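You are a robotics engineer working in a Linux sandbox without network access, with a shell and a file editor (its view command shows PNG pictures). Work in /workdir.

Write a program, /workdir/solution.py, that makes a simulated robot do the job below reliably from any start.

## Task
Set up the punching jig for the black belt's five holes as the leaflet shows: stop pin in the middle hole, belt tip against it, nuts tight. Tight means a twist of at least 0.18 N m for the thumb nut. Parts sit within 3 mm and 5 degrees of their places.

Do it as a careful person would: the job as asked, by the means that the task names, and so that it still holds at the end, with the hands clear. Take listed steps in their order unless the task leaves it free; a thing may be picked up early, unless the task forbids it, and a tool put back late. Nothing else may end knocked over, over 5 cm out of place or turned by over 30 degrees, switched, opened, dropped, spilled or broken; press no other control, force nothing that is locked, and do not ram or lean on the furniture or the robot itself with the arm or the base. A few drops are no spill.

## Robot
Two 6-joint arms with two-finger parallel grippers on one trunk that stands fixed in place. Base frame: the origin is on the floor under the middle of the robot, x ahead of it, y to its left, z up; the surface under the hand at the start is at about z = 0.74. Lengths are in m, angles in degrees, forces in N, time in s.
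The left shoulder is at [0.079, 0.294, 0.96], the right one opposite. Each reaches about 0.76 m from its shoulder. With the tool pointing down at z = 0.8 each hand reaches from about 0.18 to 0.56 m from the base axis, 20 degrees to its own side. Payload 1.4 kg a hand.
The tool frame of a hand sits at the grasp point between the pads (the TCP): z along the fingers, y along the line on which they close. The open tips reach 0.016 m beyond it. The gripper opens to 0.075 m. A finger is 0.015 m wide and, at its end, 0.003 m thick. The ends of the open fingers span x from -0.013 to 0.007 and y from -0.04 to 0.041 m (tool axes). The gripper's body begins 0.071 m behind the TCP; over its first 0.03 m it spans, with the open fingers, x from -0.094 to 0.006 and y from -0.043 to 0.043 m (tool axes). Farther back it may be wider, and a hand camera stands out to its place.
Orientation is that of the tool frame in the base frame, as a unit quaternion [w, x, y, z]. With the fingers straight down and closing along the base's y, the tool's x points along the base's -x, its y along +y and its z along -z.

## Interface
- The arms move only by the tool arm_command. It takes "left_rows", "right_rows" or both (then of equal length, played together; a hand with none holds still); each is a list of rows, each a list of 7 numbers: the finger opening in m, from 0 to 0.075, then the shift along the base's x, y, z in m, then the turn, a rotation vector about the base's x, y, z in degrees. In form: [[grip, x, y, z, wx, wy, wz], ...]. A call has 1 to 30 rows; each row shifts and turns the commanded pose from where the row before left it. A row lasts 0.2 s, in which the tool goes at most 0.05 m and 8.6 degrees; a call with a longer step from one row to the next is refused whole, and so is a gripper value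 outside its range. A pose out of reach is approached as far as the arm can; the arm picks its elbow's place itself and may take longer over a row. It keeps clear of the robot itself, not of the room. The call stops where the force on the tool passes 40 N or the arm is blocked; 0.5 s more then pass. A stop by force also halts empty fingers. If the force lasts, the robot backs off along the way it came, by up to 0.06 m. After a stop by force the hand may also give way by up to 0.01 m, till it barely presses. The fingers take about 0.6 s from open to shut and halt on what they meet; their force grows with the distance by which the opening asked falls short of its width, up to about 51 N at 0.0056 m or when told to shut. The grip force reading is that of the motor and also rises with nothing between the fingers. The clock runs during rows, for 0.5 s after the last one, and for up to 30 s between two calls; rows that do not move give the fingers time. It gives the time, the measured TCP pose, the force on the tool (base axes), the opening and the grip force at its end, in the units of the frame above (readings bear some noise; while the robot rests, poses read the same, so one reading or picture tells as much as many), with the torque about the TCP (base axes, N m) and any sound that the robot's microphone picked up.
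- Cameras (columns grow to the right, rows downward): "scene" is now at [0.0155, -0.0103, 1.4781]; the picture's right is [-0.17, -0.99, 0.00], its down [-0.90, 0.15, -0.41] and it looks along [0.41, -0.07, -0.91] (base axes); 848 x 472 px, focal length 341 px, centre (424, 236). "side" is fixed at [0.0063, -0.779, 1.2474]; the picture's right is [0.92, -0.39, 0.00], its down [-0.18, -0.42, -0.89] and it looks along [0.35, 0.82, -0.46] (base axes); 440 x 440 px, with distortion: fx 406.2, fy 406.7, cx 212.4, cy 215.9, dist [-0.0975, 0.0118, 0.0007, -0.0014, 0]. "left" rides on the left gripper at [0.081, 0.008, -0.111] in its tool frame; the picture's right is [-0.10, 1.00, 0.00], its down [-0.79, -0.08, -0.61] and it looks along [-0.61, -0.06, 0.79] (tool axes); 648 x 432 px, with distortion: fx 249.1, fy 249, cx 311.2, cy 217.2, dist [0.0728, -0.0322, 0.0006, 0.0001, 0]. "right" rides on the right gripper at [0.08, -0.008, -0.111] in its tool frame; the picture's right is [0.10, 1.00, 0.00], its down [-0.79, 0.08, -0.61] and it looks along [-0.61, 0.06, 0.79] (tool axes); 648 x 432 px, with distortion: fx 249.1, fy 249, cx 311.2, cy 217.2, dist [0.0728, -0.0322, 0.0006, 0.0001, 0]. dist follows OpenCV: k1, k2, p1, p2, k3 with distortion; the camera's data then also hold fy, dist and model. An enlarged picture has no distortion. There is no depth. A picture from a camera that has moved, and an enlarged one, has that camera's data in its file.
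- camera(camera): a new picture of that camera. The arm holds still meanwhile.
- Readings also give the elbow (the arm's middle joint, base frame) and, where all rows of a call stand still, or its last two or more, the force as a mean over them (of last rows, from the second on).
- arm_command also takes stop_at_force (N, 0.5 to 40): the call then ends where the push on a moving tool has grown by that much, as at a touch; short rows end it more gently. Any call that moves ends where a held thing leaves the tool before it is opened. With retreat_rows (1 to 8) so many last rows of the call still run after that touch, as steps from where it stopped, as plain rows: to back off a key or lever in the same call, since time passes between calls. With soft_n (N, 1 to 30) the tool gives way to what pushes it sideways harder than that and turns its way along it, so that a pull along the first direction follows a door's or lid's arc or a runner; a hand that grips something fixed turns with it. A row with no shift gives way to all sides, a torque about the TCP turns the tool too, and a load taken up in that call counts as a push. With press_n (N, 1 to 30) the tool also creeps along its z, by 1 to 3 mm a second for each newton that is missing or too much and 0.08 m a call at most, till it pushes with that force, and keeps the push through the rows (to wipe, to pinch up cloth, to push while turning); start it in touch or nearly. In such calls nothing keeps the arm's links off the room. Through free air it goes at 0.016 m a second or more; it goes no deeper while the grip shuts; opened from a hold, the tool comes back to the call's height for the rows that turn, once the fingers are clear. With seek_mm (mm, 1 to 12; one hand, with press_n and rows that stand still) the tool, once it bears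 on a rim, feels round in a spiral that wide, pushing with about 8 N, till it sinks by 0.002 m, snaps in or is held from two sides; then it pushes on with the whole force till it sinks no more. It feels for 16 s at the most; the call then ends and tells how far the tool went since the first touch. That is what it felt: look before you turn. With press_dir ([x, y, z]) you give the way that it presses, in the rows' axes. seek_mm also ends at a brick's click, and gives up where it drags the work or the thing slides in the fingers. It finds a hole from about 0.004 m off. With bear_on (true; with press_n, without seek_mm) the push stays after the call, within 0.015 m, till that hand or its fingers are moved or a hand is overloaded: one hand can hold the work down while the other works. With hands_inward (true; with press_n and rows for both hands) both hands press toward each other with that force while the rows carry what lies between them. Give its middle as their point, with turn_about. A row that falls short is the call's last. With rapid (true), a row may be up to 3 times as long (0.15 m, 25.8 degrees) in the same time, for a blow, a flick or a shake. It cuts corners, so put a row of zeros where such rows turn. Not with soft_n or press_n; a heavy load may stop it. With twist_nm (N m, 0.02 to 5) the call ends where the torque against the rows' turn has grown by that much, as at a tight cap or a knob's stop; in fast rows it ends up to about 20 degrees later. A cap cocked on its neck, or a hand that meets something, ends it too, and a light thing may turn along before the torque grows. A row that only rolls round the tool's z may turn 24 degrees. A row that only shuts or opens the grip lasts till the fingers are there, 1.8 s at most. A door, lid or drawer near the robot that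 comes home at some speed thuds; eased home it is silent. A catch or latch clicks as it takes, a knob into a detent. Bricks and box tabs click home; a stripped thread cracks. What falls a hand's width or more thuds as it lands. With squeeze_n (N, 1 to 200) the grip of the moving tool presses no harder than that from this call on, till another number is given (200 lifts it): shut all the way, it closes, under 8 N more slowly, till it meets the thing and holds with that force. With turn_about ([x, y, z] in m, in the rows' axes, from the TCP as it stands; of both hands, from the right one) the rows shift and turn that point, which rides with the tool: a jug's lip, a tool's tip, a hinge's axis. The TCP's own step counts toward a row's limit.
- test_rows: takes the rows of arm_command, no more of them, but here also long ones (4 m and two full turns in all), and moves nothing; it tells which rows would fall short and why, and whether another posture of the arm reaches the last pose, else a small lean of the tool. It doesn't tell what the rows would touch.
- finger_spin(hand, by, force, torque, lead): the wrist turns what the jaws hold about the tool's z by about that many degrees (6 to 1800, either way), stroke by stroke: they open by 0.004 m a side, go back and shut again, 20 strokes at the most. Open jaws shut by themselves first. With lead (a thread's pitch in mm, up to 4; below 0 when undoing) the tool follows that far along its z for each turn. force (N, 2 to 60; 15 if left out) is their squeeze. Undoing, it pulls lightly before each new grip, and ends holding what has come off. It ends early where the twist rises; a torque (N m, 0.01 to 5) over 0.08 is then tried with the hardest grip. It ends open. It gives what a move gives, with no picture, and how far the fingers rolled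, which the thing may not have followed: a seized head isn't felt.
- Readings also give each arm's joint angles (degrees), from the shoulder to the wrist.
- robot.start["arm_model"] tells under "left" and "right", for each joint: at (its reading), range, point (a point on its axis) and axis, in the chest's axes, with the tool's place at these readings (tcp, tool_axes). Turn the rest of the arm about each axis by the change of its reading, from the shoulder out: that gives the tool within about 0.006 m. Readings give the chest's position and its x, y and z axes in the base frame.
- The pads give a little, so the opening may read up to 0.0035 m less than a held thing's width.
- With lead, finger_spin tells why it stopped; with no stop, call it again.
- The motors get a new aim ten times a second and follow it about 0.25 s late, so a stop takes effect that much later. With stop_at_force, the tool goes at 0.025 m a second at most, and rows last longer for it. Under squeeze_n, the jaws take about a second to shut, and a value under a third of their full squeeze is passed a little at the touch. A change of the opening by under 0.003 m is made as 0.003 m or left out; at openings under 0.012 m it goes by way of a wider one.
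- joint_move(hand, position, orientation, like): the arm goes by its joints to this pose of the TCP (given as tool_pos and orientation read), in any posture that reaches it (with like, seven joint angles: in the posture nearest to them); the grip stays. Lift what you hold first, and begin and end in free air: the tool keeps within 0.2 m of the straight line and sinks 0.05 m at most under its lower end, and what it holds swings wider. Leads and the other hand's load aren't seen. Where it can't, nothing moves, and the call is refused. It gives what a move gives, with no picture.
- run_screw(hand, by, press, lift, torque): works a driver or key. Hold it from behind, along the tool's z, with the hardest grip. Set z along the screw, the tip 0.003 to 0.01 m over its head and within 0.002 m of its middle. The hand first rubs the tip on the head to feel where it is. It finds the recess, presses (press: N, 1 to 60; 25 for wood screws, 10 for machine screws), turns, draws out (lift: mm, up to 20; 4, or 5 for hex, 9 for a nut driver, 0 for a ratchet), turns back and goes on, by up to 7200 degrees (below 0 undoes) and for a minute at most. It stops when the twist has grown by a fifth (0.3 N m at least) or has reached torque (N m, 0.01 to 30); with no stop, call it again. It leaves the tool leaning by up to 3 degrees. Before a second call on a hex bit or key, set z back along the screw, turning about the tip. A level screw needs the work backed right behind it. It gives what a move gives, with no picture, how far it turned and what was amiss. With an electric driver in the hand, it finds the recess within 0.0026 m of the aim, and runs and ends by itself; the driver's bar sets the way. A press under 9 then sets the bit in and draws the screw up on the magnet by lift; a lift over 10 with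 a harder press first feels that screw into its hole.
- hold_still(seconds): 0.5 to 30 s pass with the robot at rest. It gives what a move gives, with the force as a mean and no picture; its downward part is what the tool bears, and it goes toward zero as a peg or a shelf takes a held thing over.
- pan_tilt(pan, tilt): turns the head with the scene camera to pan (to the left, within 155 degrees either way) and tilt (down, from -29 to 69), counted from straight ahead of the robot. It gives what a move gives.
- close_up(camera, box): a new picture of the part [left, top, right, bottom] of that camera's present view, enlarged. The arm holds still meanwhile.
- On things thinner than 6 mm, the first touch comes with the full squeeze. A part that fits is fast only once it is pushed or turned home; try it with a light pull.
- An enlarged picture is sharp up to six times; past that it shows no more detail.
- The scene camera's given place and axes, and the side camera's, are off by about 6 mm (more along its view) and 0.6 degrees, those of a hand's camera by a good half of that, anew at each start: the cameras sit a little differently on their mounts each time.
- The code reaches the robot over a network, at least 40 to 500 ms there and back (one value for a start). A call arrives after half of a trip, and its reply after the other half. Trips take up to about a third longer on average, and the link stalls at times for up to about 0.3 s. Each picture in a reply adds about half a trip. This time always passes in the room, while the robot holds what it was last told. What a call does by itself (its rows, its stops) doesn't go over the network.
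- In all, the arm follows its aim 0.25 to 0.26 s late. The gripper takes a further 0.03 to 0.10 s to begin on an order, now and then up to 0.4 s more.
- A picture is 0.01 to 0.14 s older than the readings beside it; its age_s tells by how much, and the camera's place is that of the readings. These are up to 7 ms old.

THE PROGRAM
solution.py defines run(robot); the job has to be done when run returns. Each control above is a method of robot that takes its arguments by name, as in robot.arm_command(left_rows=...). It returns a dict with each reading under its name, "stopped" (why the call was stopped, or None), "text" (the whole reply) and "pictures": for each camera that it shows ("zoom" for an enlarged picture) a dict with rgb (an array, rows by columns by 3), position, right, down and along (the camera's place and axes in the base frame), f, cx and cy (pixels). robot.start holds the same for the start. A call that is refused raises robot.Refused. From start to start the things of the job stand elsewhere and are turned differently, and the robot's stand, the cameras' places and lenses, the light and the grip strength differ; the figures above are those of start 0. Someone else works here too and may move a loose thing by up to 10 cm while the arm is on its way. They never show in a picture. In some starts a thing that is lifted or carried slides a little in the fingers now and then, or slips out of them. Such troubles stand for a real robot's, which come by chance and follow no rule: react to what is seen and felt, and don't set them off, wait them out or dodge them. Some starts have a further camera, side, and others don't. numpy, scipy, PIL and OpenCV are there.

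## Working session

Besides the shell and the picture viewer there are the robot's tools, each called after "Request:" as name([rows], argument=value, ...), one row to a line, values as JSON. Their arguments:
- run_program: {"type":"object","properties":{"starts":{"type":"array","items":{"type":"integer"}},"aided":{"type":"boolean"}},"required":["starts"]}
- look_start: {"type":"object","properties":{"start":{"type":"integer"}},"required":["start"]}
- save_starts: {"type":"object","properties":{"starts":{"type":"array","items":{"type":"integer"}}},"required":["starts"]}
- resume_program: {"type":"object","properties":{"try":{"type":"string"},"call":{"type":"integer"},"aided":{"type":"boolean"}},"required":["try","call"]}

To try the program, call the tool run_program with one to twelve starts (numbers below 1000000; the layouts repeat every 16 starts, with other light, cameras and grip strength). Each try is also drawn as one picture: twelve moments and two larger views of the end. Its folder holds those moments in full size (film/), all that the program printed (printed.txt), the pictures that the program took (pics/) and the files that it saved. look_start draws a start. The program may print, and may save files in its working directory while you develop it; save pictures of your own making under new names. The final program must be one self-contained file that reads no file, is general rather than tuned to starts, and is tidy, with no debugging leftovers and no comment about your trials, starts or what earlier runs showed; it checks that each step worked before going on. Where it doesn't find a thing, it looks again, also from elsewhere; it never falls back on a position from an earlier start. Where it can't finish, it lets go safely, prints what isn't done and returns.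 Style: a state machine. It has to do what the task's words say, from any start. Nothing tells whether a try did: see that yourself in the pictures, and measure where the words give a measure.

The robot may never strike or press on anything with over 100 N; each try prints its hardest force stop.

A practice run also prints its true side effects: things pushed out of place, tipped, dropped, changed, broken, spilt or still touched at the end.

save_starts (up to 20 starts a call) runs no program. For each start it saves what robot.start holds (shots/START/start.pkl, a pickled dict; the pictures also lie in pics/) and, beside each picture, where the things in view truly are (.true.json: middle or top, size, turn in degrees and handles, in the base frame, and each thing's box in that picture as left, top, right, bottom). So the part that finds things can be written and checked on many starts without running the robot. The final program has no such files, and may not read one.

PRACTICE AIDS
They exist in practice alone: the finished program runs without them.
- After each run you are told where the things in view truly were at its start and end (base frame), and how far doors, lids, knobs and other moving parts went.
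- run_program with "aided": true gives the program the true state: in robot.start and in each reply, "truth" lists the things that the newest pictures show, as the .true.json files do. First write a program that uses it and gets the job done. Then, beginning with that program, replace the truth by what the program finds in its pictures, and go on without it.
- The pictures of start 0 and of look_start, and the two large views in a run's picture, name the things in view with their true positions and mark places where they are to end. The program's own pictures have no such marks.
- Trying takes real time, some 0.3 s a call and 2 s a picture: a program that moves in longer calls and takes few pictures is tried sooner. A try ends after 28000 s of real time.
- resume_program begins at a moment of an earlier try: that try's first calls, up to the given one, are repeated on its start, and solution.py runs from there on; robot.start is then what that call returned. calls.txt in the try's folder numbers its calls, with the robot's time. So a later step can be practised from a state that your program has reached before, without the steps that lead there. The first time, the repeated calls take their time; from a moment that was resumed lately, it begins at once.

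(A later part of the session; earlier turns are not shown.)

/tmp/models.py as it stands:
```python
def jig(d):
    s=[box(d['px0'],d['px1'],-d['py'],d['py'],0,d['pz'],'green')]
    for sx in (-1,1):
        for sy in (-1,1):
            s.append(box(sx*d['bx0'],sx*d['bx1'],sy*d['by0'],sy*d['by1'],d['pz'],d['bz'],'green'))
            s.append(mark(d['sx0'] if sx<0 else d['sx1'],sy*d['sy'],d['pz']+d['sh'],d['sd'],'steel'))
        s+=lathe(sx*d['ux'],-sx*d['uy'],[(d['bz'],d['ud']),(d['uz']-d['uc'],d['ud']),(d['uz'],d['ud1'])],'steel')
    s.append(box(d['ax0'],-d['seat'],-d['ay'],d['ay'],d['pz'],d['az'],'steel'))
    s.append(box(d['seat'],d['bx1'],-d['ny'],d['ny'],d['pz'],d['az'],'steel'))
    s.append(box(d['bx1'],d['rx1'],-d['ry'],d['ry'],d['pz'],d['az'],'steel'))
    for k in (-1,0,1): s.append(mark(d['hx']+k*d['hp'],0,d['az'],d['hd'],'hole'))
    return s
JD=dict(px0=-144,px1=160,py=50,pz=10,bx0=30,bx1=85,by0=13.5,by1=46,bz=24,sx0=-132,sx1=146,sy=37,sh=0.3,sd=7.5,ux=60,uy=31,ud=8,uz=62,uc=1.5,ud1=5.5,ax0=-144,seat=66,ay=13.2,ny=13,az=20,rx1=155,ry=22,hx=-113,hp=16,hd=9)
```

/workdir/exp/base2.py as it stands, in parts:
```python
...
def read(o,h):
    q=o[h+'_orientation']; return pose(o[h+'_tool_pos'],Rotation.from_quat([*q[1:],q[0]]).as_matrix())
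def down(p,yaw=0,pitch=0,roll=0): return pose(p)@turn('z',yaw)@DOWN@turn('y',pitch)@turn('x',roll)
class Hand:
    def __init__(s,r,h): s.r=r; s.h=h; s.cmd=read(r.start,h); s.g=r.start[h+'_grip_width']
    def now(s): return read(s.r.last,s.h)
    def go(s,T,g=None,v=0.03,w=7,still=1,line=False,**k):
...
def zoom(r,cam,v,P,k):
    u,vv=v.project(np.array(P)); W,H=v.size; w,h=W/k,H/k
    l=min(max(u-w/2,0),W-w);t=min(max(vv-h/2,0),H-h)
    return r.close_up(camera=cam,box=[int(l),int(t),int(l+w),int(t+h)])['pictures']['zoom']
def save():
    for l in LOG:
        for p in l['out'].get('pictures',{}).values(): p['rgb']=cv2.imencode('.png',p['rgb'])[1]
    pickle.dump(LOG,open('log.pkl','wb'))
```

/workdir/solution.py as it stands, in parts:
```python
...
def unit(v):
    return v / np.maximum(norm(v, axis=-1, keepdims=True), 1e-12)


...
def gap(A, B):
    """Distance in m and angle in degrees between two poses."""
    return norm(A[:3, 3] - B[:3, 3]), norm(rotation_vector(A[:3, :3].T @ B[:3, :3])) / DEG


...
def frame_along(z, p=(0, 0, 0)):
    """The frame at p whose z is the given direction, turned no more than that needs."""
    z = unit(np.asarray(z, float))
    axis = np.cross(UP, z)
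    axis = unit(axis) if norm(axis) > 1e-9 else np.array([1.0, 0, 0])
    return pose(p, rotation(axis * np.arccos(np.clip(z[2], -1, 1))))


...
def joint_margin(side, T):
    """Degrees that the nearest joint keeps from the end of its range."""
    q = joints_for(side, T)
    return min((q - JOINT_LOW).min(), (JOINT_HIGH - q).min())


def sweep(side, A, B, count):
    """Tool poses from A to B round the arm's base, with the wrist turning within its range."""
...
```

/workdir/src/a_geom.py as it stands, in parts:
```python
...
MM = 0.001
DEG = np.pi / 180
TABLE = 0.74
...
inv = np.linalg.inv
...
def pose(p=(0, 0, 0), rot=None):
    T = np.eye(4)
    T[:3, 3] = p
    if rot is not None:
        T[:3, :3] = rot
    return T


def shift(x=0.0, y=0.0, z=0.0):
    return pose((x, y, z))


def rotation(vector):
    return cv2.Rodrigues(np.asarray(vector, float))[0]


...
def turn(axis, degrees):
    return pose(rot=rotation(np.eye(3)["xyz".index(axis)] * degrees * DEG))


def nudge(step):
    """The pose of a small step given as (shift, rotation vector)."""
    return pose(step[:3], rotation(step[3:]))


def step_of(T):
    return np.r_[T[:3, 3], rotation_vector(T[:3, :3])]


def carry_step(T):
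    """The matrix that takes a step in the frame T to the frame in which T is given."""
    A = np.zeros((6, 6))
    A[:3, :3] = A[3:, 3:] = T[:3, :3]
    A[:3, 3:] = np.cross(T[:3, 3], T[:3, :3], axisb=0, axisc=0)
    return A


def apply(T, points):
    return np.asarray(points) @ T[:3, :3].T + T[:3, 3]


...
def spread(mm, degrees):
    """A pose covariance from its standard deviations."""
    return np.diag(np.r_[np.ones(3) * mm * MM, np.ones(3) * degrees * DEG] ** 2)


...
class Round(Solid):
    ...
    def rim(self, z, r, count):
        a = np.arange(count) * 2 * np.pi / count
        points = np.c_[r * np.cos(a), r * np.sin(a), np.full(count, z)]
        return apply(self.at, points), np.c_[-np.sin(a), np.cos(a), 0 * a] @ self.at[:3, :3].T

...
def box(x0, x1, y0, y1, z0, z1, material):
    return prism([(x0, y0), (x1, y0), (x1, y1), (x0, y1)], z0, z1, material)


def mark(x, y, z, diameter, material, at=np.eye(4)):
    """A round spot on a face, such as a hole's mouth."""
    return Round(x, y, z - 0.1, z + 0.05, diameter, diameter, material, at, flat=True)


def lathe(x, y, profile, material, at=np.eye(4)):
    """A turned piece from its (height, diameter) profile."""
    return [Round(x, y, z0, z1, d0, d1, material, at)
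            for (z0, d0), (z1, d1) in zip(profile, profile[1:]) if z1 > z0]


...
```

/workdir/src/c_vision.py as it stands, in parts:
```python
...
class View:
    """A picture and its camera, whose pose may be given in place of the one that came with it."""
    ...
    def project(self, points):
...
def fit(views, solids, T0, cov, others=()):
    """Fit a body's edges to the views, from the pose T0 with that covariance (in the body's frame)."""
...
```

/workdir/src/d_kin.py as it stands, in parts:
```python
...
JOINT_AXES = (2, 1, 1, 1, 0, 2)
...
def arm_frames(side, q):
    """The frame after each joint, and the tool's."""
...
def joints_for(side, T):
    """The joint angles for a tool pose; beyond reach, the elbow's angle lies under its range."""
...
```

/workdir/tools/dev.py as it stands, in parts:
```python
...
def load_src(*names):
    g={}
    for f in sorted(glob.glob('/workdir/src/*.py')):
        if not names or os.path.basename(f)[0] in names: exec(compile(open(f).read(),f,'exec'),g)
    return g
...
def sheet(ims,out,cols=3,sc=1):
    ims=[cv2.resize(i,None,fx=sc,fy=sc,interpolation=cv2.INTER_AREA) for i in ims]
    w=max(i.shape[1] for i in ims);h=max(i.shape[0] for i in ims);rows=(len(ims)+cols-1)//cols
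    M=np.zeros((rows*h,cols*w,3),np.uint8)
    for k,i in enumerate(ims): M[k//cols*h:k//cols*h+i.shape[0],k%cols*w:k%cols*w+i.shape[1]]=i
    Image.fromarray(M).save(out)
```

Request:
run_program(starts=[1,4,13,2])

```text
start 1: the program ran to its end; ended at 227 s after 125 calls; force stops 0; side effects: none; picture: runs/006_start1/film.png
truly, at the start (base frame, m): punching pad middle [0.584, 0.36, 0.745], turned 162.0 degrees; stop pin middle [0.381, -0.285, 0.748], turned 100.0 degrees; pointed belt blank middle [0.312, -0.048, 0.77], turned -71.0 degrees; punch guide middle [0.291, 0.204, 0.754], turned 70.0 degrees; drive punch middle [0.52, -0.233, 0.782], turned -90.0 degrees; drive punch middle [0.52, -0.269, 0.782], turned -90.0 degrees; drive punch middle [0.52, -0.305, 0.782], turned -90.0 degrees; drive punch middle [0.52, -0.341, 0.782], turned -90.0 degrees; drive punch middle [0.52, -0.377, 0.782], turned -90.0 degrees; striking bar middle [0.508, 0.242, 0.749], turned 180.0 degrees; thumb nut middle [0.348, -0.248, 0.747], turned 101.0 degrees; thumb nut middle [0.284, -0.227, 0.747], turned -111.0 degrees; brass buckle prong middle [0.332, -0.554, 0.751], turned to -0.0 degrees (shut 0.0, open 75.0); brass buckle middle [0.337, -0.598, 0.744], turned -84.0 degrees; belt keeper middle [0.455, -0.57, 0.747], turned -75.0 degrees; leather washer middle [0.335, 0.433, 0.745], turned -90.0 degrees
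truly, at the end (base frame, m): punching pad middle [0.584, 0.36, 0.745], turned 162.0 degrees; stop pin middle [0.381, -0.285, 0.748], turned 100.0 degrees; pointed belt blank middle [0.312, -0.048, 0.77], turned -71.0 degrees; punch guide middle [0.291, 0.204, 0.754], turned 70.0 degrees; drive punch middle [0.52, -0.233, 0.782], turned -90.0 degrees; drive punch middle [0.52, -0.269, 0.782], turned -90.0 degrees; drive punch middle [0.52, -0.305, 0.782], turned -90.0 degrees; drive punch middle [0.52, -0.341, 0.782], turned -90.0 degrees; drive punch middle [0.52, -0.377, 0.782], turned -90.0 degrees; striking bar middle [0.508, 0.242, 0.749], turned 180.0 degrees; thumb nut middle [0.348, -0.248, 0.747], turned 101.0 degrees; thumb nut middle [0.284, -0.227, 0.747], turned -111.0 degrees; brass buckle prong middle [0.332, -0.554, 0.751], turned to -0.0 degrees (shut 0.0, open 75.0); brass buckle middle [0.337, -0.598, 0.744], turned -84.0 degrees; leather washer middle [0.335, 0.497, 0.745], turned -90.0 degrees; leather washer middle [0.335, 0.561, 0.745], turned -90.0 degrees
truly, parts that move: brass buckle prong turns from 0 (shut) to 75 (open) degrees: -0 at the start, -0 to -0 on the way, -0 at the end
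jig [ 0.438 -0.028  0.75 ]
83.80656003952026

start 4: the program ran to its end; ended at 265 s after 124 calls; force stops 0; side effects: none; picture: runs/006_start4/film.png
truly, at the start (base frame, m): punching pad middle [0.452, 0.325, 0.745], turned -168.0 degrees; stop pin middle [0.323, -0.096, 0.754], turned -23.0 degrees; pointed belt blank middle [0.254, 0.01, 0.77], turned -96.0 degrees; punch guide middle [0.317, 0.251, 0.754], turned -83.0 degrees; drive punch middle [0.47, -0.233, 0.782], turned -90.0 degrees; drive punch middle [0.47, -0.269, 0.782], turned -90.0 degrees; drive punch middle [0.47, -0.305, 0.782], turned -90.0 degrees; drive punch middle [0.47, -0.341, 0.782], turned -90.0 degrees; drive punch middle [0.47, -0.377, 0.782], turned -90.0 degrees; striking bar middle [0.507, 0.087, 0.749], turned 71.0 degrees; thumb nut middle [0.179, -0.148, 0.747], turned 133.0 degrees; thumb nut middle [0.373, -0.341, 0.747], turned -81.0 degrees; brass buckle prong middle [0.282, -0.554, 0.751], turned to -0.0 degrees (shut 0.0, open 75.0); brass buckle middle [0.287, -0.598, 0.744], turned -84.0 degrees; belt keeper middle [0.405, -0.57, 0.747], turned -75.0 degrees; leather washer middle [0.36, 0.433, 0.745], turned -90.0 degrees
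truly, at the end (base frame, m): punching pad middle [0.452, 0.325, 0.745], turned -168.0 degrees; stop pin middle [0.323, -0.096, 0.754], turned -23.0 degrees; pointed belt blank middle [0.254, 0.01, 0.77], turned -96.0 degrees; punch guide middle [0.317, 0.251, 0.754], turned -83.0 degrees; drive punch middle [0.47, -0.233, 0.782], turned -90.0 degrees; drive punch middle [0.47, -0.269, 0.782], turned -90.0 degrees; drive punch middle [0.47, -0.305, 0.782], turned -90.0 degrees; drive punch middle [0.47, -0.341, 0.782], turned -90.0 degrees; drive punch middle [0.47, -0.377, 0.782], turned -90.0 degrees; striking bar middle [0.507, 0.087, 0.749], turned 71.0 degrees; thumb nut middle [0.179, -0.148, 0.747], turned 133.0 degrees; thumb nut middle [0.373, -0.341, 0.747], turned -81.0 degrees; brass buckle prong middle [0.282, -0.554, 0.751], turned to -0.0 degrees (shut 0.0, open 75.0); leather washer middle [0.285, 0.497, 0.745], turned -90.0 degrees; brass buckle middle [0.287, -0.598, 0.744], turned -84.0 degrees; leather washer middle [0.285, 0.561, 0.745], turned -90.0 degrees
truly, parts that move: brass buckle prong turns from 0 (shut) to 75 (open) degrees: -0 at the start, -0 to -0 on the way, -0 at the end
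jig [ 0.394 -0.05   0.75 ]
OFF (np.float64(0.006786506989693953), np.float64(0.6208908342102807)) clock: 94.9
left_tool_pos: [0.4042, 0.0211, 0.8962]
left_orientation: [0.002, -0.142, 0.99, -0.001]
left_ft_force: [-4.8, 2.2, -1.0]
left_torque: [-0.02, 0.0, 0.0]
left_grip_width: 0.075
left_gripper_
OFF (np.float64(0.0072205156203963596), np.float64(3.2898607296540736)) clock: 232.8
left_tool_pos: [0.2029, 0.4966, 0.9824]
left_orientation: [0.0, -0.343, 0.939, 0.001]
left_ft_force: [0.3, 0.1, -0.3]
left_torque: [0.01, 0.02, 0.01]
left_grip_width: 0.075
left_gripper_f
90.6788957118988

start 13: the program ran to its end; ended at 188 s after 125 calls; force stops 0; side effects: none; picture: runs/006_start13/film.png
truly, at the start (base frame, m): punching pad middle [0.526, 0.142, 0.745], turned -88.0 degrees; stop pin middle [0.488, -0.391, 0.754], turned 11.0 degrees; pointed belt blank middle [0.317, -0.132, 0.77], turned -106.0 degrees; punch guide middle [0.35, 0.094, 0.754], turned -93.0 degrees; drive punch middle [0.57, -0.333, 0.782], turned -90.0 degrees; drive punch middle [0.57, -0.369, 0.782], turned -90.0 degrees; drive punch middle [0.57, -0.405, 0.782], turned -90.0 degrees; drive punch middle [0.57, -0.441, 0.782], turned -90.0 degrees; drive punch middle [0.57, -0.477, 0.782], turned -90.0 degrees; striking bar middle [0.578, 0.115, 0.749], turned -91.0 degrees; thumb nut middle [0.422, -0.148, 0.747], turned -169.0 degrees; thumb nut middle [0.32, -0.433, 0.747], turned 164.0 degrees; leather washer middle [0.385, 0.333, 0.745], turned -90.0 degrees; leather washer middle [0.46, 0.333, 0.745], turned -90.0 degrees; leather washer middle [0.385, 0.397, 0.745], turned -90.0 degrees; brass buckle prong middle [0.382, -0.654, 0.751], turned to -0.0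 degrees (shut 0.0, open 75.0)
truly, at the end (base frame, m): punching pad middle [0.526, 0.142, 0.745], turned -88.0 degrees; stop pin middle [0.488, -0.391, 0.754], turned 11.0 degrees; pointed belt blank middle [0.317, -0.132, 0.77], turned -106.0 degrees; punch guide middle [0.35, 0.094, 0.754], turned -93.0 degrees; drive punch middle [0.57, -0.333, 0.782], turned -90.0 degrees; drive punch middle [0.57, -0.369, 0.782], turned -90.0 degrees; drive punch middle [0.57, -0.405, 0.782], turned -90.0 degrees; drive punch middle [0.57, -0.441, 0.782], turned -90.0 degrees; drive punch middle [0.57, -0.477, 0.782], turned -90.0 degrees; striking bar middle [0.578, 0.115, 0.749], turned -91.0 degrees; thumb nut middle [0.422, -0.148, 0.747], turned -169.0 degrees; thumb nut middle [0.32, -0.433, 0.747], turned 164.0 degrees; leather washer middle [0.385, 0.461, 0.745], turned -90.0 degrees; leather washer middle [0.385, 0.525, 0.745], turned -90.0 degrees; brass buckle prong middle [0.382, -0.654, 0.751], turned to -0.0 degrees (shut 0.0, open 75.0); leather washer middle [0.385, 0.397, 0.745], turned -90.0 degrees
truly, parts that move: brass buckle prong turns from 0 (shut) to 75 (open) degrees: -0 at the start, -0 to -0 on the way, -0 at the end
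jig [ 0.49  -0.126  0.75 ]
OFF (np.float64(0.00782984283358958), np.float64(1.5757260908814892)) clock: 30.0
left_tool_pos: [0.456, -0.0212, 0.8743]
left_orientation: [0.013, 0.902, 0.431, 0.004]
left_ft_force: [-4.7, 4.6, -0.9]
left_torque: [-0.14, -0.07, 0.0]
left_grip_width: 0.075
left_gripper
OFF (np.float64(0.007161186895665312), np.float64(1.2346992981911353)) clock: 31.2
left_tool_pos: [0.4389, 0.0304, 0.9072]
left_orientation: [-0.01, 0.911, 0.412, -0.004]
left_ft_force: [2.4, -2.3, 1.4]
left_torque: [0.04, 0.02, 0.04]
left_grip_width: 0.075
left_gripper_
OFF (np.float64(0.007800602075466875), np.float64(0.869896240846382)) clock: 50.4
left_tool_pos: [0.4384, -0.0281, 0.8427]
left_orientation: [0.049, 0.652, 0.75, -0.097]
left_ft_force: [0.4, -0.5, -2.3]
left_torque: [0.01, -0.02, 0.03]
left_grip_width: 0.075
left_grippe
OFF (np.float64(0.02097116488300386), np.float64(5.205334283311349)) clock: 69.3
left_tool_pos: [0.5161, -0.0558, 0.9145]
left_orientation: [-0.005, 0.952, 0.216, 0.215]
left_ft_force: [-1.6, 3.1, -0.9]
left_torque: [-0.4, -0.36, 0.01]
left_grip_width: 0.075
left_gripp
OFF (np.float64(0.017881131090834834), np.float64(5.513578731929388)) clock: 71.3
left_tool_pos: [0.4288, 0.0608, 0.877]
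left_orientation: [-0.032, 0.912, 0.408, -0.03]
left_ft_force: [5.1, -3.2, -0.6]
left_torque: [0.06, 0.01, -0.01]
left_grip_width: 0.075
left_gripper
73.1402838230133

start 2: the program crashed; ended at 0 s after 1 calls; force stops 0; side effects: none; picture: runs/006_start2/film.png
truly, at the start (base frame, m): punching pad middle [0.386, 0.077, 0.745], turned -88.0 degrees; stop pin middle [0.412, -0.364, 0.754], turned 172.0 degrees; pointed belt blank middle [0.29, -0.119, 0.77], turned -85.0 degrees; punch guide middle [0.256, 0.145, 0.754], turned 60.0 degrees; drive punch middle [0.47, -0.383, 0.782], turned -90.0 degrees; drive punch middle [0.47, -0.419, 0.782], turned -90.0 degrees; drive punch middle [0.47, -0.455, 0.782], turned -90.0 degrees; drive punch middle [0.47, -0.491, 0.782], turned -90.0 degrees; drive punch middle [0.47, -0.527, 0.782], turned -90.0 degrees; striking bar middle [0.49, 0.159, 0.749], turned -110.0 degrees; thumb nut middle [0.296, -0.332, 0.747], turned 166.0 degrees; thumb nut middle [0.315, -0.435, 0.747], turned 65.0 degrees; leather washer middle [0.285, 0.283, 0.745], turned -90.0 degrees; leather washer middle [0.36, 0.283, 0.745], turned -90.0 degrees; brass buckle prong middle [0.282, -0.704, 0.751], turned to -0.0 degrees (shut 0.0, open 75.0); brass pommel middle [0.435, 0.283, 0.749], turned -90.0 degrees
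truly, at the end (base frame, m): punching pad middle [0.386, 0.077, 0.745], turned -88.0 degrees; stop pin middle [0.412, -0.364, 0.754], turned 172.0 degrees; pointed belt blank middle [0.29, -0.119, 0.77], turned -85.0 degrees; punch guide middle [0.256, 0.145, 0.754], turned 60.0 degrees; drive punch middle [0.47, -0.383, 0.782], turned -90.0 degrees; drive punch middle [0.47, -0.419, 0.782], turned -90.0 degrees; drive punch middle [0.47, -0.455, 0.782], turned -90.0 degrees; drive punch middle [0.47, -0.491, 0.782], turned -90.0 degrees; drive punch middle [0.47, -0.527, 0.782], turned -90.0 degrees; striking bar middle [0.49, 0.159, 0.749], turned -110.0 degrees; thumb nut middle [0.296, -0.332, 0.747], turned 166.0 degrees; thumb nut middle [0.315, -0.435, 0.747], turned 65.0 degrees; leather washer middle [0.285, 0.283, 0.745], turned -90.0 degrees; leather washer middle [0.36, 0.283, 0.745], turned -90.0 degrees; brass buckle prong middle [0.282, -0.704, 0.751], turned to -0.0 degrees (shut 0.0, open 75.0); brass pommel middle [0.435, 0.283, 0.749], turned -90.0 degrees
truly, parts that move: brass buckle prong turns from 0 (shut) to 75 (open) degrees: -0 at the start, -0 to -0 on the way, -0 at the end
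Traceback (most recent call last):
  File "solution.py", line 517, in run
    for h in H: H[h].go(park[h])
                ~~~~~~~^^^^^^^^^
  File "solution.py", line 499, in go
    o=s.r.arm_command(**{s.h+'_rows':rows[:30]},**k); rows=rows[30:]
  File "solution.py", line 476, in g
    o=f(**k); s.n+=1
Refused: 0.0751 is not a number from 0 to 0.075
```

```bash
cd /workdir; sed -i "s/s.g=r.start\[h+'_grip_width'\]/s.g=0.075/" exp/base2.py; cat >> tools/dev.py <<'E'
def load_log(run):
    L=pickle.load(open(f'/workdir/runs/{run}/log.pkl','rb'))
    for l in L:
        for p in l['out'].get('pictures',{}).values(): p['rgb']=cv2.imdecode(p['rgb'],1)
    return L
def bundle(g,make,D,items,free,iters=4,fixed_prior=None):
    """items: list of [views,T,cov,others]; refines dims D (mm) jointly with the poses."""
    G=type('G',(),g)
    for it in range(iters):
        S=make(D); Sk=[make({**D,k:D[k]+0.05}) for k in free]
        H=np.eye(len(free))*0.3; b=np.zeros(len(free)); rr=[]
        for item in items:
            views,T,cov,others=item[:4]
            r=g['fit'](views,S,T,cov,others); item[1]=T=r.pose
            A=[];B=[];O=[];W=[]
            for v in views:
                eye=g['apply'](np.linalg.inv(T),v.eye)
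                e=g['visible_edges'](v,S,T,others)
                if len(e.points)<8: continue
                off,m=g['edge_offsets'](e,T,4 if it<2 else 3); Jp=g['edge_jacobian'](e,T); uv,n=g['edge_normals'](e,T)
                # which solid/edge does each point belong to: nearest dense sample
                from scipy.spatial import cKDTree
                def dense(SS,ref):
                    out=[]
                    for s,s0 in zip(SS,ref):
                        if hasattr(s,'rims'):
                            rims=s.rims[1:] if s.flat else s.rims
                            P=[s.rim(z,rad,90)[0] for z,rad in rims]
                            if not s.flat: P+=[P[0]+(P[1]-P[0])*t for t in np.linspace(0.03,0.97,16)]
                            out+=P
                        else:
                            out+=[a+(c-a)*np.linspace(0.002,0.998,120)[:,None] for a,c in s.lines]
                    return np.vstack(out)
                P0=dense(S,S); idx=cKDTree(P0).query(e.points)[1]
                Jd=np.stack([((v.project(g['apply'](T,e.points+(dense(s,S)[idx]-P0[idx])))-uv)*n).sum(1)/0.05 for s in Sk],1)
                A.append(Jp);B.append(Jd);O.append(off);W.append(m/(1+(off/2)**2)**2)
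            if not A: continue
            A,B,O,W=np.vstack(A),np.vstack(B),np.hstack(O),np.hstack(W)
            Hp=A.T@(A*W[:,None])+np.linalg.inv(cov+1e-12*np.eye(6))*(item[4] if len(item)>4 else 1); C=B.T@(A*W[:,None])
            H+=B.T@(B*W[:,None])-C@np.linalg.solve(Hp,C.T); b+=B.T@(W*O)-C@np.linalg.solve(Hp,A.T@(W*O))
            rr.append((r.quality,np.sqrt(np.average(O**2,weights=W))))
        d=np.linalg.solve(H,b)
        for k,x in zip(free,d): D[k]+=x
        print(it,np.mean(rr,0).round(3),np.min(rr,0).round(2),{k:round(float(D[k]),2) for k in free})
    return D
E
cat > /tmp/t.py <<'E'
import sys,time; sys.path.insert(0,'/workdir/tools')
from dev import *
g=load_src(); globals().update(g); exec(open('/tmp/models.py').read())
J=jig(JD); items=[]
for run,c in (('006_start1',(0.44,-0.021)),('006_start4',(0.39,-0.021)),('006_start13',(0.49,-0.121))):
    T0=shift(*c,TABLE)@turn('z',-90); L=load_log(run); k=0
    for l in L:
        if l['name']!='close_up': continue
        p=l['out']['pictures']['zoom']
        if 500<p['f']<1000: continue
        k+=1
        if k%3!=1: continue
        v=View(p); c=carry_step(inv(T0)@v.camera@shift(0,0,0.13)); cov=c@spread(8,3 if v.eye[2]<1.2 else 0.6)@c.T
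        r=fit([v],J,T0,cov)
        print(round(r.quality,2),end=' ')
        if r.quality>0.6: items.append([[v],r.pose,cov/9,()])
print(len(items))
JD['py']=50
D=bundle(g,jig,JD,items,[k for k in JD if k not in('ux',)],4)
E
time python3 /tmp/t.py
```

```text
0.77 0.66 0.78 0.78 0.73 0.71 0.75 0.71 0.66 0.81 0.85 0.85 0.69 0.82 0.63 0.9 0.65 0.81 0.78 0.8 0.76 0.89 0.7 0.82 0.57 0.85 0.64 0.66 0.78 0.55 0.66 0.91 0.7 0.79 0.82 0.79 0.8 0.87 0.9 0.76 0.67 0.76 0.56 0.58 0.66 0.83 0.73 0.8 0.69 0.69 0.8 0.81 0.81 0.81 50
0 [0.765 0.668] [0.63 0.49] {'px0': -144.41, 'px1': 159.62, 'py': 49.82, 'pz': 8.7, 'bx0': 30.12, 'bx1': 84.89, 'by0': 13.65, 'by1': 45.91, 'bz': 22.86, 'sx0': -131.92, 'sx1': 145.88, 'sy': 37.06, 'sh': 0.54, 'sd': 7.76, 'uy': 30.99, 'ud': 7.65, 'uz': 60.27, 'uc': 1.08, 'ud1': 5.87, 'ax0': -144.81, 'seat': 66.11, 'ay': 13.24, 'ny': 13.17, 'az': 18.92, 'rx1': 154.91, 'ry': 21.98, 'hx': -113.58, 'hp': 16.01, 'hd': 8.5}
1 [0.808 0.55 ] [0.66 0.45] {'px0': -144.54, 'px1': 159.51, 'py': 49.8, 'pz': 8.39, 'bx0': 30.14, 'bx1': 84.86, 'by0': 13.77, 'by1': 45.87, 'bz': 22.62, 'sx0': -131.95, 'sx1': 145.84, 'sy': 37.05, 'sh': 0.61, 'sd': 7.82, 'uy': 30.99, 'ud': 7.55, 'uz': 59.86, 'uc': 1.04, 'ud1': 5.98, 'ax0': -145.04, 'seat': 66.2, 'ay': 13.24, 'ny': 13.19, 'az': 18.65, 'rx1': 154.86, 'ry': 21.97, 'hx': -113.85, 'hp': 15.97, 'hd': 8.31}
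2 [0.813 0.511] [0.67 0.4 ] {'px0': -144.58, 'px1': 159.48, 'py': 49.79, 'pz': 8.28, 'bx0': 30.14, 'bx1': 84.86, 'by0': 13.87, 'by1': 45.84, 'bz': 22.57, 'sx0': -131.96, 'sx1': 145.82, 'sy': 37.04, 'sh': 0.65, 'sd': 7.83, 'uy': 31.0, 'ud': 7.56, 'uz': 59.74, 'uc': 1.22, 'ud1': 5.99, 'ax0': -145.09, 'seat': 66.26, 'ay': 13.24, 'ny': 13.19, 'az': 18.57, 'rx1': 154.83, 'ry': 21.96, 'hx': -113.93, 'hp': 15.96, 'hd': 8.25}
3 [0.813 0.5  ] [0.67 0.4 ] {'px0': -144.6, 'px1': 159.48, 'py': 49.79, 'pz': 8.24, 'bx0': 30.13, 'bx1': 84.87, 'by0': 13.94, 'by1': 45.82, 'bz': 22.56, 'sx0': -131.97, 'sx1': 145.81, 'sy': 37.03, 'sh': 0.66, 'sd': 7.83, 'uy': 31.01, 'ud': 7.6, 'uz': 59.69, 'uc': 1.46, 'ud1': 5.99, 'ax0': -145.11, 'seat': 66.31, 'ay': 13.23, 'ny': 13.19, 'az': 18.55, 'rx1': 154.81, 'ry': 21.95, 'hx': -113.95, 'hp': 15.95, 'hd': 8.23}
real	0m58.207s
user	0m58.053s
sys	0m0.645s
```

```bash
cd /workdir; cat > src/b_parts.py <<'E'


# ---------------------------------------------------------------- the jig and its parts (sizes in mm)
# The jig's x runs along the channel from the stop to the belt's coil; its origin lies on the table
# under the pad's middle. Each part's frame is its middle, with the jig's axes when it is in place.

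PLATE_TOP, BED_TOP, BLOCK_TOP, STUD_TOP = 8.0, 18.3, 22.3, 59.5
STUDS = ((-60.0, 31.0), (60.0, -31.0))
STOP_X = -114.0


def jig_solids():
    solids = [box(-144.7, 159.6, -49.8, 49.8, 0, PLATE_TOP, "green"),
              box(-145.1, -66.3, -13.2, 13.2, PLATE_TOP, BED_TOP, "steel"),
              box(66.3, 84.9, -13.2, 13.2, PLATE_TOP, BED_TOP, "steel"),
              box(84.9, 154.8, -22, 22, PLATE_TOP, BED_TOP, "steel")]
    for a, b in itertools.product((-1, 1), (-1, 1)):
        solids.append(box(30.1 * a, 84.9 * a, 14 * b, 45.8 * b, PLATE_TOP, BLOCK_TOP, "green"))
        solids.append(mark(7 + 139 * a, 37 * b, PLATE_TOP + 0.7, 7.8, "steel"))
    for x, y in STUDS:
        solids += lathe(x, y, [(BLOCK_TOP, 7.6), (STUD_TOP - 1.4, 7.6), (STUD_TOP, 6)], "steel")
    return solids + [mark(STOP_X + 16 * k, 0, BED_TOP, 8.2, "hole") for k in (-1, 0, 1)]


JIG = jig_solids()
E
cat > /tmp/t.py <<'E'
import sys,time; sys.path.insert(0,'/workdir/tools')
from dev import *
g=load_src(); globals().update(g); exec(open('exp/base2.py').read())
out={}
for run,c in (('006_start1',(0.44,-0.021)),('006_start4',(0.39,-0.021)),('006_start13',(0.49,-0.121))):
    T0=shift(*c,TABLE)@turn('z',-90); L=load_log(run); prev=None
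    for i,l in enumerate(L):
        if l['name']!='close_up': continue
        p=l['out']['pictures']['zoom']; h=l['args']['camera']
        if 500<p['f']<1000: continue
        v=View(p); c=carry_step(inv(T0)@v.camera@shift(0,0,0.13)); cov=c@spread(8,3 if v.eye[2]<1.2 else 0.6)@c.T
        r=fit([v],JIG,T0,cov); r=fit([v],JIG,r.pose,cov/4)
        if h=='scene': print(run,(step_of(inv(T0)@r.pose)/np.r_[[MM]*3,[DEG]*3]).round(1)); continue
        out.setdefault((run,h),[]).append(dict(read=read(l['state'],h),cam=v.camera,true=T0@inv(r.pose)@v.camera,q=r.quality,cov=r.cov,T0=T0,ja=l['state'][h+'_joint angles'],rows=L[i-1]['args'][h+'_rows']))
pickle.dump(out,open('/tmp/cal.pkl','wb'))
E
time python3 /tmp/t.py; cat > /tmp/t2.py <<'E'
import sys,time; sys.path.insert(0,'/workdir/tools')
from dev import *
g=load_src(); globals().update(g)
np.set_printoptions(precision=2,suppress=True,linewidth=170)
U=np.r_[[MM]*3,[DEG]*3]
for (run,h),D in list(pickle.load(open('/tmp/cal.pkl','rb')).items())[:2]:
    print(run,h)
    for d in D[:14]:
        M=inv(d['read'])@d['cam']; Tt=d['true']@inv(M)
        print(round(d['q'],2),joints_for(h,d['read']).round(0),step_of(inv(d['read'])@Tt)/U,(step_of(M)/U)[:3])
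E
python3 /tmp/t2.py
```

```text
006_start1 [-4.9  1.1 -0.3 -0.3 -0.3  0.6]
006_start4 [ 4.8  8.1  0.8  0.2 -0.1  0.1]
006_start13 [-3.7  3.4 -2.3  0.  -0.2  0.3]
006_start1 left
0.82 [-33.  51.  56.  75.  -7. -74.] [ 2.97 -5.54 -0.16 -0.    1.86 -0.35] [  80.08    7.18 -110.64]
0.78 [-43.  55.  55.  70.  -0.   8.] [ 7.66 -1.84  1.14 -1.74  0.22 -0.45] [  80.53    7.33 -110.31]
0.69 [-36.  34.  89.  57.   0. -91.] [ 2.55 -6.18 -1.16  0.53  1.71 -0.4 ] [  79.85    7.7  -110.34]
0.79 [ -41.   56.   54.   70.   -0. -111.] [ 2.13 -5.57 -0.42  1.24  1.45 -0.48] [  79.94    8.05 -110.81]
0.83 [-50.  50.  57.  71. -10.  35.] [ 6.52  0.46  3.31 -1.91 -0.57 -0.48] [  81.      7.46 -110.24]
0.86 [-36.  44.  67.  70.  -0.  25.] [ 7.57 -0.75  0.91 -1.6  -0.44 -0.41] [  81.14    7.2  -110.2 ]
0.9 [-55.  53.  50.  70.  19.  64.] [ 8.83 -0.23  0.06 -1.02 -1.19  0.07] [  80.92    7.39 -110.86]
0.9 [-35.  37.  74.  69.   0.  31.] [ 7.59 -0.28  0.6  -1.53 -0.73 -0.46] [  80.86    7.38 -110.44]
0.85 [-47.  57.  46.  81.  12.  67.] [ 8.17 -1.45  1.   -0.69 -1.56 -0.22] [  80.89    7.44 -110.94]
0.69 [-38.  24.  98.  52.  -7. -70.] [ 3.84 -6.64 -0.29 -0.08  1.9  -0.23] [  80.22    7.44 -110.59]
0.78 [-16.  42.  75.  65.  -9.  -5.] [ 7.3  -3.11  0.33 -1.4   0.1  -0.16] [  80.51    7.29 -110.11]
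0.76 [-34.  55.  43.  82.  -0.  -9.] [ 6.77 -4.77  0.33 -1.4   0.77 -0.36] [  80.55    7.14 -110.2 ]
0.86 [-27.  28.  87.  65.   0.  19.] [ 8.62 -2.   -0.23 -1.46 -0.41 -0.19] [  80.75    7.38 -110.51]
0.8 [-34.  23.  98.  47.  -5.   4.] [ 8.96 -1.9  -0.72 -1.65  0.26 -0.32] [  80.62    7.5  -110.75]
006_start1 right
0.86 [41. 34. 74. 68.  4. 22.] [ 9.12  4.    1.68  1.73 -0.01  1.81] [  79.84   -9.53 -111.13]
0.85 [ 22.  17. 114.  49.   0. -64.] [ 9.46 -7.44  3.03 -0.06 -1.72  1.8 ] [  79.44   -7.4  -111.19]
0.82 [46. 35. 76. 69. -0. 14.] [ 8.98  3.14  2.21  1.79 -0.43  1.98] [  79.9    -9.36 -111.52]
0.88 [ 48.  64.  34.  82.   0. 105.] [-2.24 -0.38  1.65  0.05  1.51  1.68] [  81.99   -7.97 -111.29]
0.78 [34. 28. 91. 62.  0. 50.] [6.3  4.13 1.58 1.63 0.54 1.84] [  81.     -9.43 -111.  ]
0.87 [ 52.  43.  65.  72.  -0. -45.] [11.46 -2.44  3.66  0.72 -1.61  1.99] [  78.79   -8.06 -110.91]
0.9 [ 21. -13. 135.  39.   3. -50.] [10.08 -7.54  0.47  0.28 -1.57  1.85] [  78.82   -7.81 -111.19]
0.86 [ 39.  24. 103.  53.   0.  82.] [3.49 3.2  0.68 1.11 1.33 2.08] [  81.5    -8.7  -111.48]
0.89 [ 36.  50.  54.  76.   0. -51.] [12.35 -3.69  3.26  0.45 -1.72  1.79] [  78.97   -7.84 -111.  ]
0.69 [ 31.  21. 110.  35.  -2.  99.] [ 0.53  3.34 -1.9   0.45  1.44  1.78] [  81.53   -8.7  -110.87]
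0.69 [ 26.  43.  75.  62.  20. -40.] [11.67 -6.06  5.27  0.91 -1.42  1.48] [  79.16   -7.84 -111.55]
0.71 [ 38.  17. 112.  40.   4. -23.] [11.64 -2.69  1.42  1.13 -1.16  1.95] [  79.4    -8.46 -111.08]
0.93 [ 32.  40.  76.  68. -21. -55.] [11.73 -3.35  0.82 -0.13 -1.82  2.21] [  78.68   -7.54 -111.36]
0.88 [ 46.  32.  91.  38. -19.  -9.] [11.64  0.85 -2.13  1.19 -0.85  2.11] [  79.61   -8.83 -110.64]
real	0m44.827s
user	0m45.130s
sys	0m0.844s
```

```bash
cd /workdir; cat > /tmp/t2.py <<'E'
import sys,time; sys.path.insert(0,'/workdir/tools')
from dev import *
from scipy.optimize import least_squares
g=load_src(); globals().update(g)
np.set_printoptions(precision=2,suppress=True,linewidth=170)
U=np.r_[[MM]*3,[DEG]*3]
def mount(h):
    s=1 if h=='left' else -1
    return pose([0.0805,0.008*s,-0.111],Rotation.from_matrix(np.array([[-0.1*s,1,0],[-0.79,-0.078*s,-0.612],[-0.61,-0.061*s,0.79]]).T).as_matrix())
def grav(h,q):
    F=arm_frames(h,q); ms=[(F[1],[0,0,0.13],1.2),(F[2],[0.12,0,0.05],0.9),(F[3],[0,0,-0.05],0.45),(F[4],[0,0,-0.03],0.4),(F[5],[0,0,-0.08],0.7)]
    t=np.zeros(6)
    for j in range(6):
        for k,(T,c,m) in enumerate(ms):
            if k+1>=j: t[j]+=np.cross(apply(T,c)-F[j][:3,3],[0,0,-9.8*m])@F[j][:3,JOINT_AXES[j]]
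    return t
for (run,h),D in pickle.load(open('/tmp/cal.pkl','rb')).items():
    D=[d for d in D if d['q']>0.62]
    Q=[joints_for(h,d['read']) for d in D]; G=[grav(h,q) for q in Q]
    dirs=[]
    for d,q in zip(D,Q):
        row=[r for r in d['rows'] if any(r[1:])]
        if not row: dirs.append(np.zeros(6)); continue
        row=np.array(row[-1]); P=pose(d['read'][:3,3]-row[1:4],rotation(-row[4:]*DEG)@d['read'][:3,:3]); dirs.append(np.tanh((q-joints_for(h,P))/0.1))
    print(run,h,len(D))
    for use in ((1,0,0,0),(1,1,0,0),(1,1,1,0),(1,1,1,1)):
        def res(x,raw=False):
            out=[]
            for d,q,gg,dr in zip(D,Q,G,dirs):
                T=nudge(x[12:18]*U)@arm_frames(h,q+x[:6]+use[1]*x[18:24]*gg+use[2]*x[24:30]*dr+use[3]*x[30:36]*np.tanh(gg/0.05))[-1]
                Tt=d['true']@inv(mount(h)@nudge(x[6:12]*U))
                e=step_of(inv(T)@Tt)/U; R=T[:3,:3]; out.append(np.r_[R@e[:3],R@e[3:]])
            if raw: return np.array(out)
            return np.r_[(np.array(out)/np.array([.5,.5,.5,.12,.12,.12])).ravel(),x[:6]/2,x[6:12]/np.array([3,3,3,.4,.4,.4]),x[12:18]/np.array([2,2,.3,.02,.02,.02]),x[18:]/1]
        x=least_squares(res,np.zeros(36),loss='soft_l1').x
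        print('  ',use,'rms',res(x,True).std(0))
        if use[3]: print('    off',x[:6],'mount',x[6:12],'base',x[12:18],'\n    comp',x[18:24],'dir',x[24:30],'sgn',x[30:])
E
python3 /tmp/t2.py
```

```text
006_start1 left 26
   (1, 0, 0, 0) rms [0.59 0.96 0.77 0.13 0.17 0.14]
   (1, 1, 0, 0) rms [0.57 0.84 0.79 0.13 0.13 0.14]
   (1, 1, 1, 0) rms [0.59 0.75 0.74 0.12 0.13 0.13]
   (1, 1, 1, 1) rms [0.58 0.73 0.76 0.12 0.13 0.13]
    off [-0.42 -0.46  0.29 -0.26  1.62  0.83] mount [-1.63 -1.8  -3.35 -0.06 -0.13 -0.07] base [-1.53 -1.26 -0.1   0.01 -0.13  0.  ] 
    comp [0.   0.07 0.05 0.22 0.62 0.  ] dir [-0.05 -0.02  0.03 -0.02  0.   -0.04] sgn [ 0.   -0.11  0.07  0.1   0.05  0.  ]
006_start1 right 26
   (1, 0, 0, 0) rms [0.55 0.7  0.41 0.13 0.12 0.12]
   (1, 1, 0, 0) rms [0.52 0.65 0.39 0.09 0.09 0.12]
   (1, 1, 1, 0) rms [0.38 0.47 0.39 0.09 0.1  0.09]
   (1, 1, 1, 1) rms [0.37 0.46 0.39 0.09 0.1  0.09]
    off [ 0.48 -0.42  0.08 -0.95 -1.51 -2.33] mount [-3.27 -5.01 -2.62 -0.08 -0.15  0.09] base [-6.96 -1.48 -0.11 -0.   -0.02 -0.  ] 
    comp [ 0.    0.04  0.07  0.2   0.12 -0.  ] dir [-0.09 -0.02 -0.   -0.01 -0.03 -0.  ] sgn [ 0.   -0.1   0.02  0.05  0.1   0.  ]
006_start4 left 25
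   (1, 0, 0, 0) rms [0.47 0.71 1.05 0.13 0.1  0.12]
   (1, 1, 0, 0) rms [0.55 0.53 0.91 0.09 0.1  0.12]
   (1, 1, 1, 0) rms [0.53 0.45 0.85 0.08 0.09 0.12]
   (1, 1, 1, 1) rms [0.53 0.48 0.85 0.08 0.09 0.11]
    off [ 0.42  0.01 -0.59 -2.17 -0.81 -2.08] mount [ 2.73  0.8   0.7   0.09 -0.14 -0.14] base [-9.64 -0.36 -0.07  0.02 -0.22  0.  ] 
    comp [-0.    0.02  0.24  0.05 -0.54 -0.  ] dir [-0.04 -0.01  0.01  0.   -0.04 -0.02] sgn [ 0.    0.   -0.14  0.04  0.17  0.  ]
006_start4 right 25
   (1, 0, 0, 0) rms [0.63 0.6  0.88 0.17 0.2  0.11]
   (1, 1, 0, 0) rms [0.55 0.34 0.87 0.12 0.16 0.11]
   (1, 1, 1, 0) rms [0.5  0.31 0.86 0.13 0.15 0.11]
   (1, 1, 1, 1) rms [0.5  0.31 0.85 0.12 0.15 0.11]
    off [-0.02  0.15  0.39 -1.6   0.09 -2.31] mount [-0.61  2.65  3.44 -0.04 -0.12  0.02] base [ 4.69 -3.51 -0.05 -0.02 -0.85  0.  ] 
    comp [ 0.    0.06  0.02  0.84 -0.11  0.  ] dir [-0.04 -0.08 -0.03  0.01 -0.08  0.01] sgn [0.   0.04 0.1  0.01 0.02 0.  ]
006_start13 left 22
   (1, 0, 0, 0) rms [2.64 2.28 3.54 0.53 0.6  0.17]
   (1, 1, 0, 0) rms [2.42 2.1  3.32 0.47 0.54 0.18]
   (1, 1, 1, 0) rms [2.29 1.95 3.09 0.43 0.49 0.18]
   (1, 1, 1, 1) rms [1.93 1.64 3.18 0.35 0.4  0.17]
    off [ 0.2   0.6  -2.47  2.3   0.41 -3.34] mount [ 2.22  0.24 -0.2   0.08 -0.17 -0.1 ] base [ 2.2  -2.87 -0.12  0.01 -0.01 -0.  ] 
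    comp [-0.    0.02  0.46 -0.45 -0.06 -0.  ] dir [-0.02  0.13  0.09  0.18  0.   -0.04] sgn [-0.    0.15 -0.42  0.64  0.03  0.  ]
006_start13 right 26
   (1, 0, 0, 0) rms [0.5  0.74 0.56 0.17 0.15 0.16]
   (1, 1, 0, 0) rms [0.43 0.73 0.54 0.17 0.13 0.15]
   (1, 1, 1, 0) rms [0.38 0.61 0.52 0.17 0.14 0.14]
   (1, 1, 1, 1) rms [0.36 0.61 0.52 0.17 0.14 0.14]
    off [ 0.2  -0.21 -0.28 -2.28 -0.31 -0.84] mount [-0.15  0.39  4.56 -0.22 -0.19 -0.08] base [-14.42  -3.46  -0.11  -0.01  -0.03  -0.  ] 
    comp [-0.    0.03  0.07  0.35  0.24  0.  ] dir [-0.07 -0.04 -0.02  0.01  0.01 -0.04] sgn [-0.   -0.05 -0.07 -0.03  0.1   0.  ]
```

```bash
cd /workdir
cat > /tmp/t.py <<'E'
import sys,time; sys.path.insert(0,'/workdir/tools')
from dev import *
ims=[]
for run in ('006_start1','006_start13'):
    for l in load_log(run):
        if l['name']=='close_up' and 500<l['out']['pictures']['zoom']['f']<1000 and (l['args']['camera']=='left')==(run=='006_start1'):
            im=l['out']['pictures']['zoom']['rgb']; ims.append((255*(im/255.)**0.6).astype(np.uint8)); print(l['state'][l['args']['camera']+'_grip_width'],l['args'],{k:v for k,v in l['out']['pictures']['zoom'].items() if k in('f','cx','cy')})
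sheet(ims,'/tmp/m.png',3,0.9)
E
python3 /tmp/t.py
```

```text
0.075 {'camera': 'left', 'box': [203, 138, 419, 282]} {'f': 756.1, 'cx': 324.5, 'cy': 239.6}
0.04 {'camera': 'left', 'box': [203, 138, 419, 282]} {'f': 756.1, 'cx': 324.5, 'cy': 239.6}
0.01 {'camera': 'left', 'box': [203, 138, 419, 282]} {'f': 756.1, 'cx': 324.5, 'cy': 239.6}
0.075 {'camera': 'right', 'box': [203, 138, 419, 282]} {'f': 756.1, 'cx': 324.5, 'cy': 239.6}
0.0399 {'camera': 'right', 'box': [203, 138, 419, 282]} {'f': 756.1, 'cx': 324.5, 'cy': 239.6}
0.01 {'camera': 'right', 'box': [203, 138, 419, 282]} {'f': 756.1, 'cx': 324.5, 'cy': 239.6}
```

View /tmp/m.png

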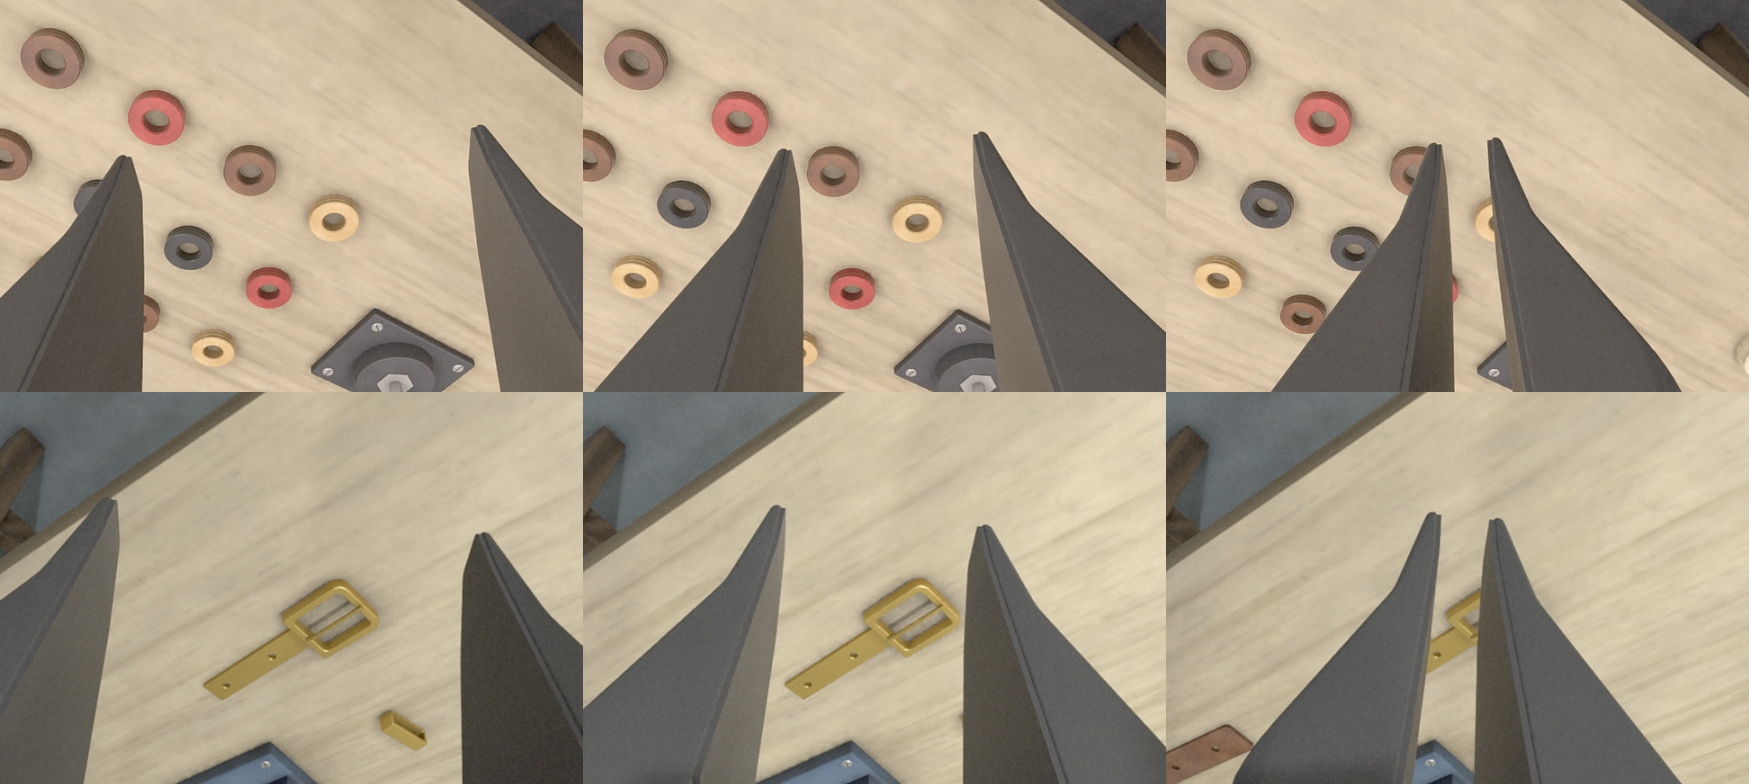

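```bash
cd /workdir; cat > exp/geo.py <<'E'
def run(robot):
    r=L(robot); H={h:Hand(r,h) for h in('left','right')}
    park={'left':down([0.2,0.5,0.98],40),'right':down([0.2,-0.55,0.98],-40)}
    for h in H: H[h].go(park[h])
    r.pan_tilt(pan=0,tilt=57)
    v=View(r.camera(camera='scene')['pictures']['scene'])
    zoom(r,'scene',v,[0.44,-0.02,0.75],5.5)
    a=H['left']; p=np.array([0.36,0.02,0.93]); d=unit(p-v.eye)
    for ax in ('y','x'):
        best=None
        for s in (1,-1):
            for ang in range(0,360,10):
                T=frame_along(d*s,p)@turn('z',ang)@(turn('x',90) if ax=='y' else turn('y',90))
                if ax=='x' and T[:3,0]@d<0: continue
                m=joint_margin('left',T)
                if T[2,2]<0.2 and (best is None or m>best[0]): best=(m,T)
        print(best[0]); a.go(best[1],g=0.0 if ax=='y' else 0.03,still=3)
        zoom(r,'scene',v,apply(a.now(),[-0.01,0,-0.03]),4.5); zoom(r,'scene',v,apply(a.now(),[0,0,-0.09]),2)
    a.g=0.075; a.go(park['left'])
    things={'left':[([0.291,0.204,0.76],2.0,0.1),([0.508,0.242,0.75],2.2,0.07),([0.584,0.36,0.745],2,0.08),([0.44,0.094,0.758],4,0.06),([0.47,0.04,0.78],3,0.08),([0.34,-0.0,0.745],2,0.09)],
            'right':[([0.381,-0.285,0.748],6,0.05),([0.348,-0.248,0.75],6,0.06),([0.343,-0.139,0.77],3,0.08),([0.52,-0.305,0.79],2,0.08),([0.52,-0.233,0.80],4,0.06),([0.43,-0.255,0.75],4,0.06),([0.44,-0.08,0.76],3,0.09)]}
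    rng=np.random.default_rng(0)
    for h in H:
        a=H[h]; v0=View(robot.start['pictures'][h]); M=inv(read(robot.start,h))@v0.camera
        for c,k,dz in things[h]:
            n=0;c=np.array(c); used=[]
            for it in range(3000):
                T=down(c,rng.uniform(-180,180),rng.uniform(-40,20),rng.uniform(-15,15))@shift(-0.01,0,-dz)
                if joint_margin(h,T)<3 or T[2,3]<0.80+0.04*(h=='right')or min(joint_margin(h,P) for P in sweep(h,a.cmd,T,12))<0: continue
                if any(gap(T,u)[1]<60-it/60 for u in used): continue
                used.append(T)
                a.go(T,w=8.4); v0.camera=a.now()@M; zoom(r,h,v0,c,k); n+=1
                if n==3: break
            a.go(shift(0,0,0.03)@a.cmd)
        a.go(park[h])
    save()
E
cat src/*.py exp/base2.py exp/geo.py > solution.py
```

```text
(no output)
```

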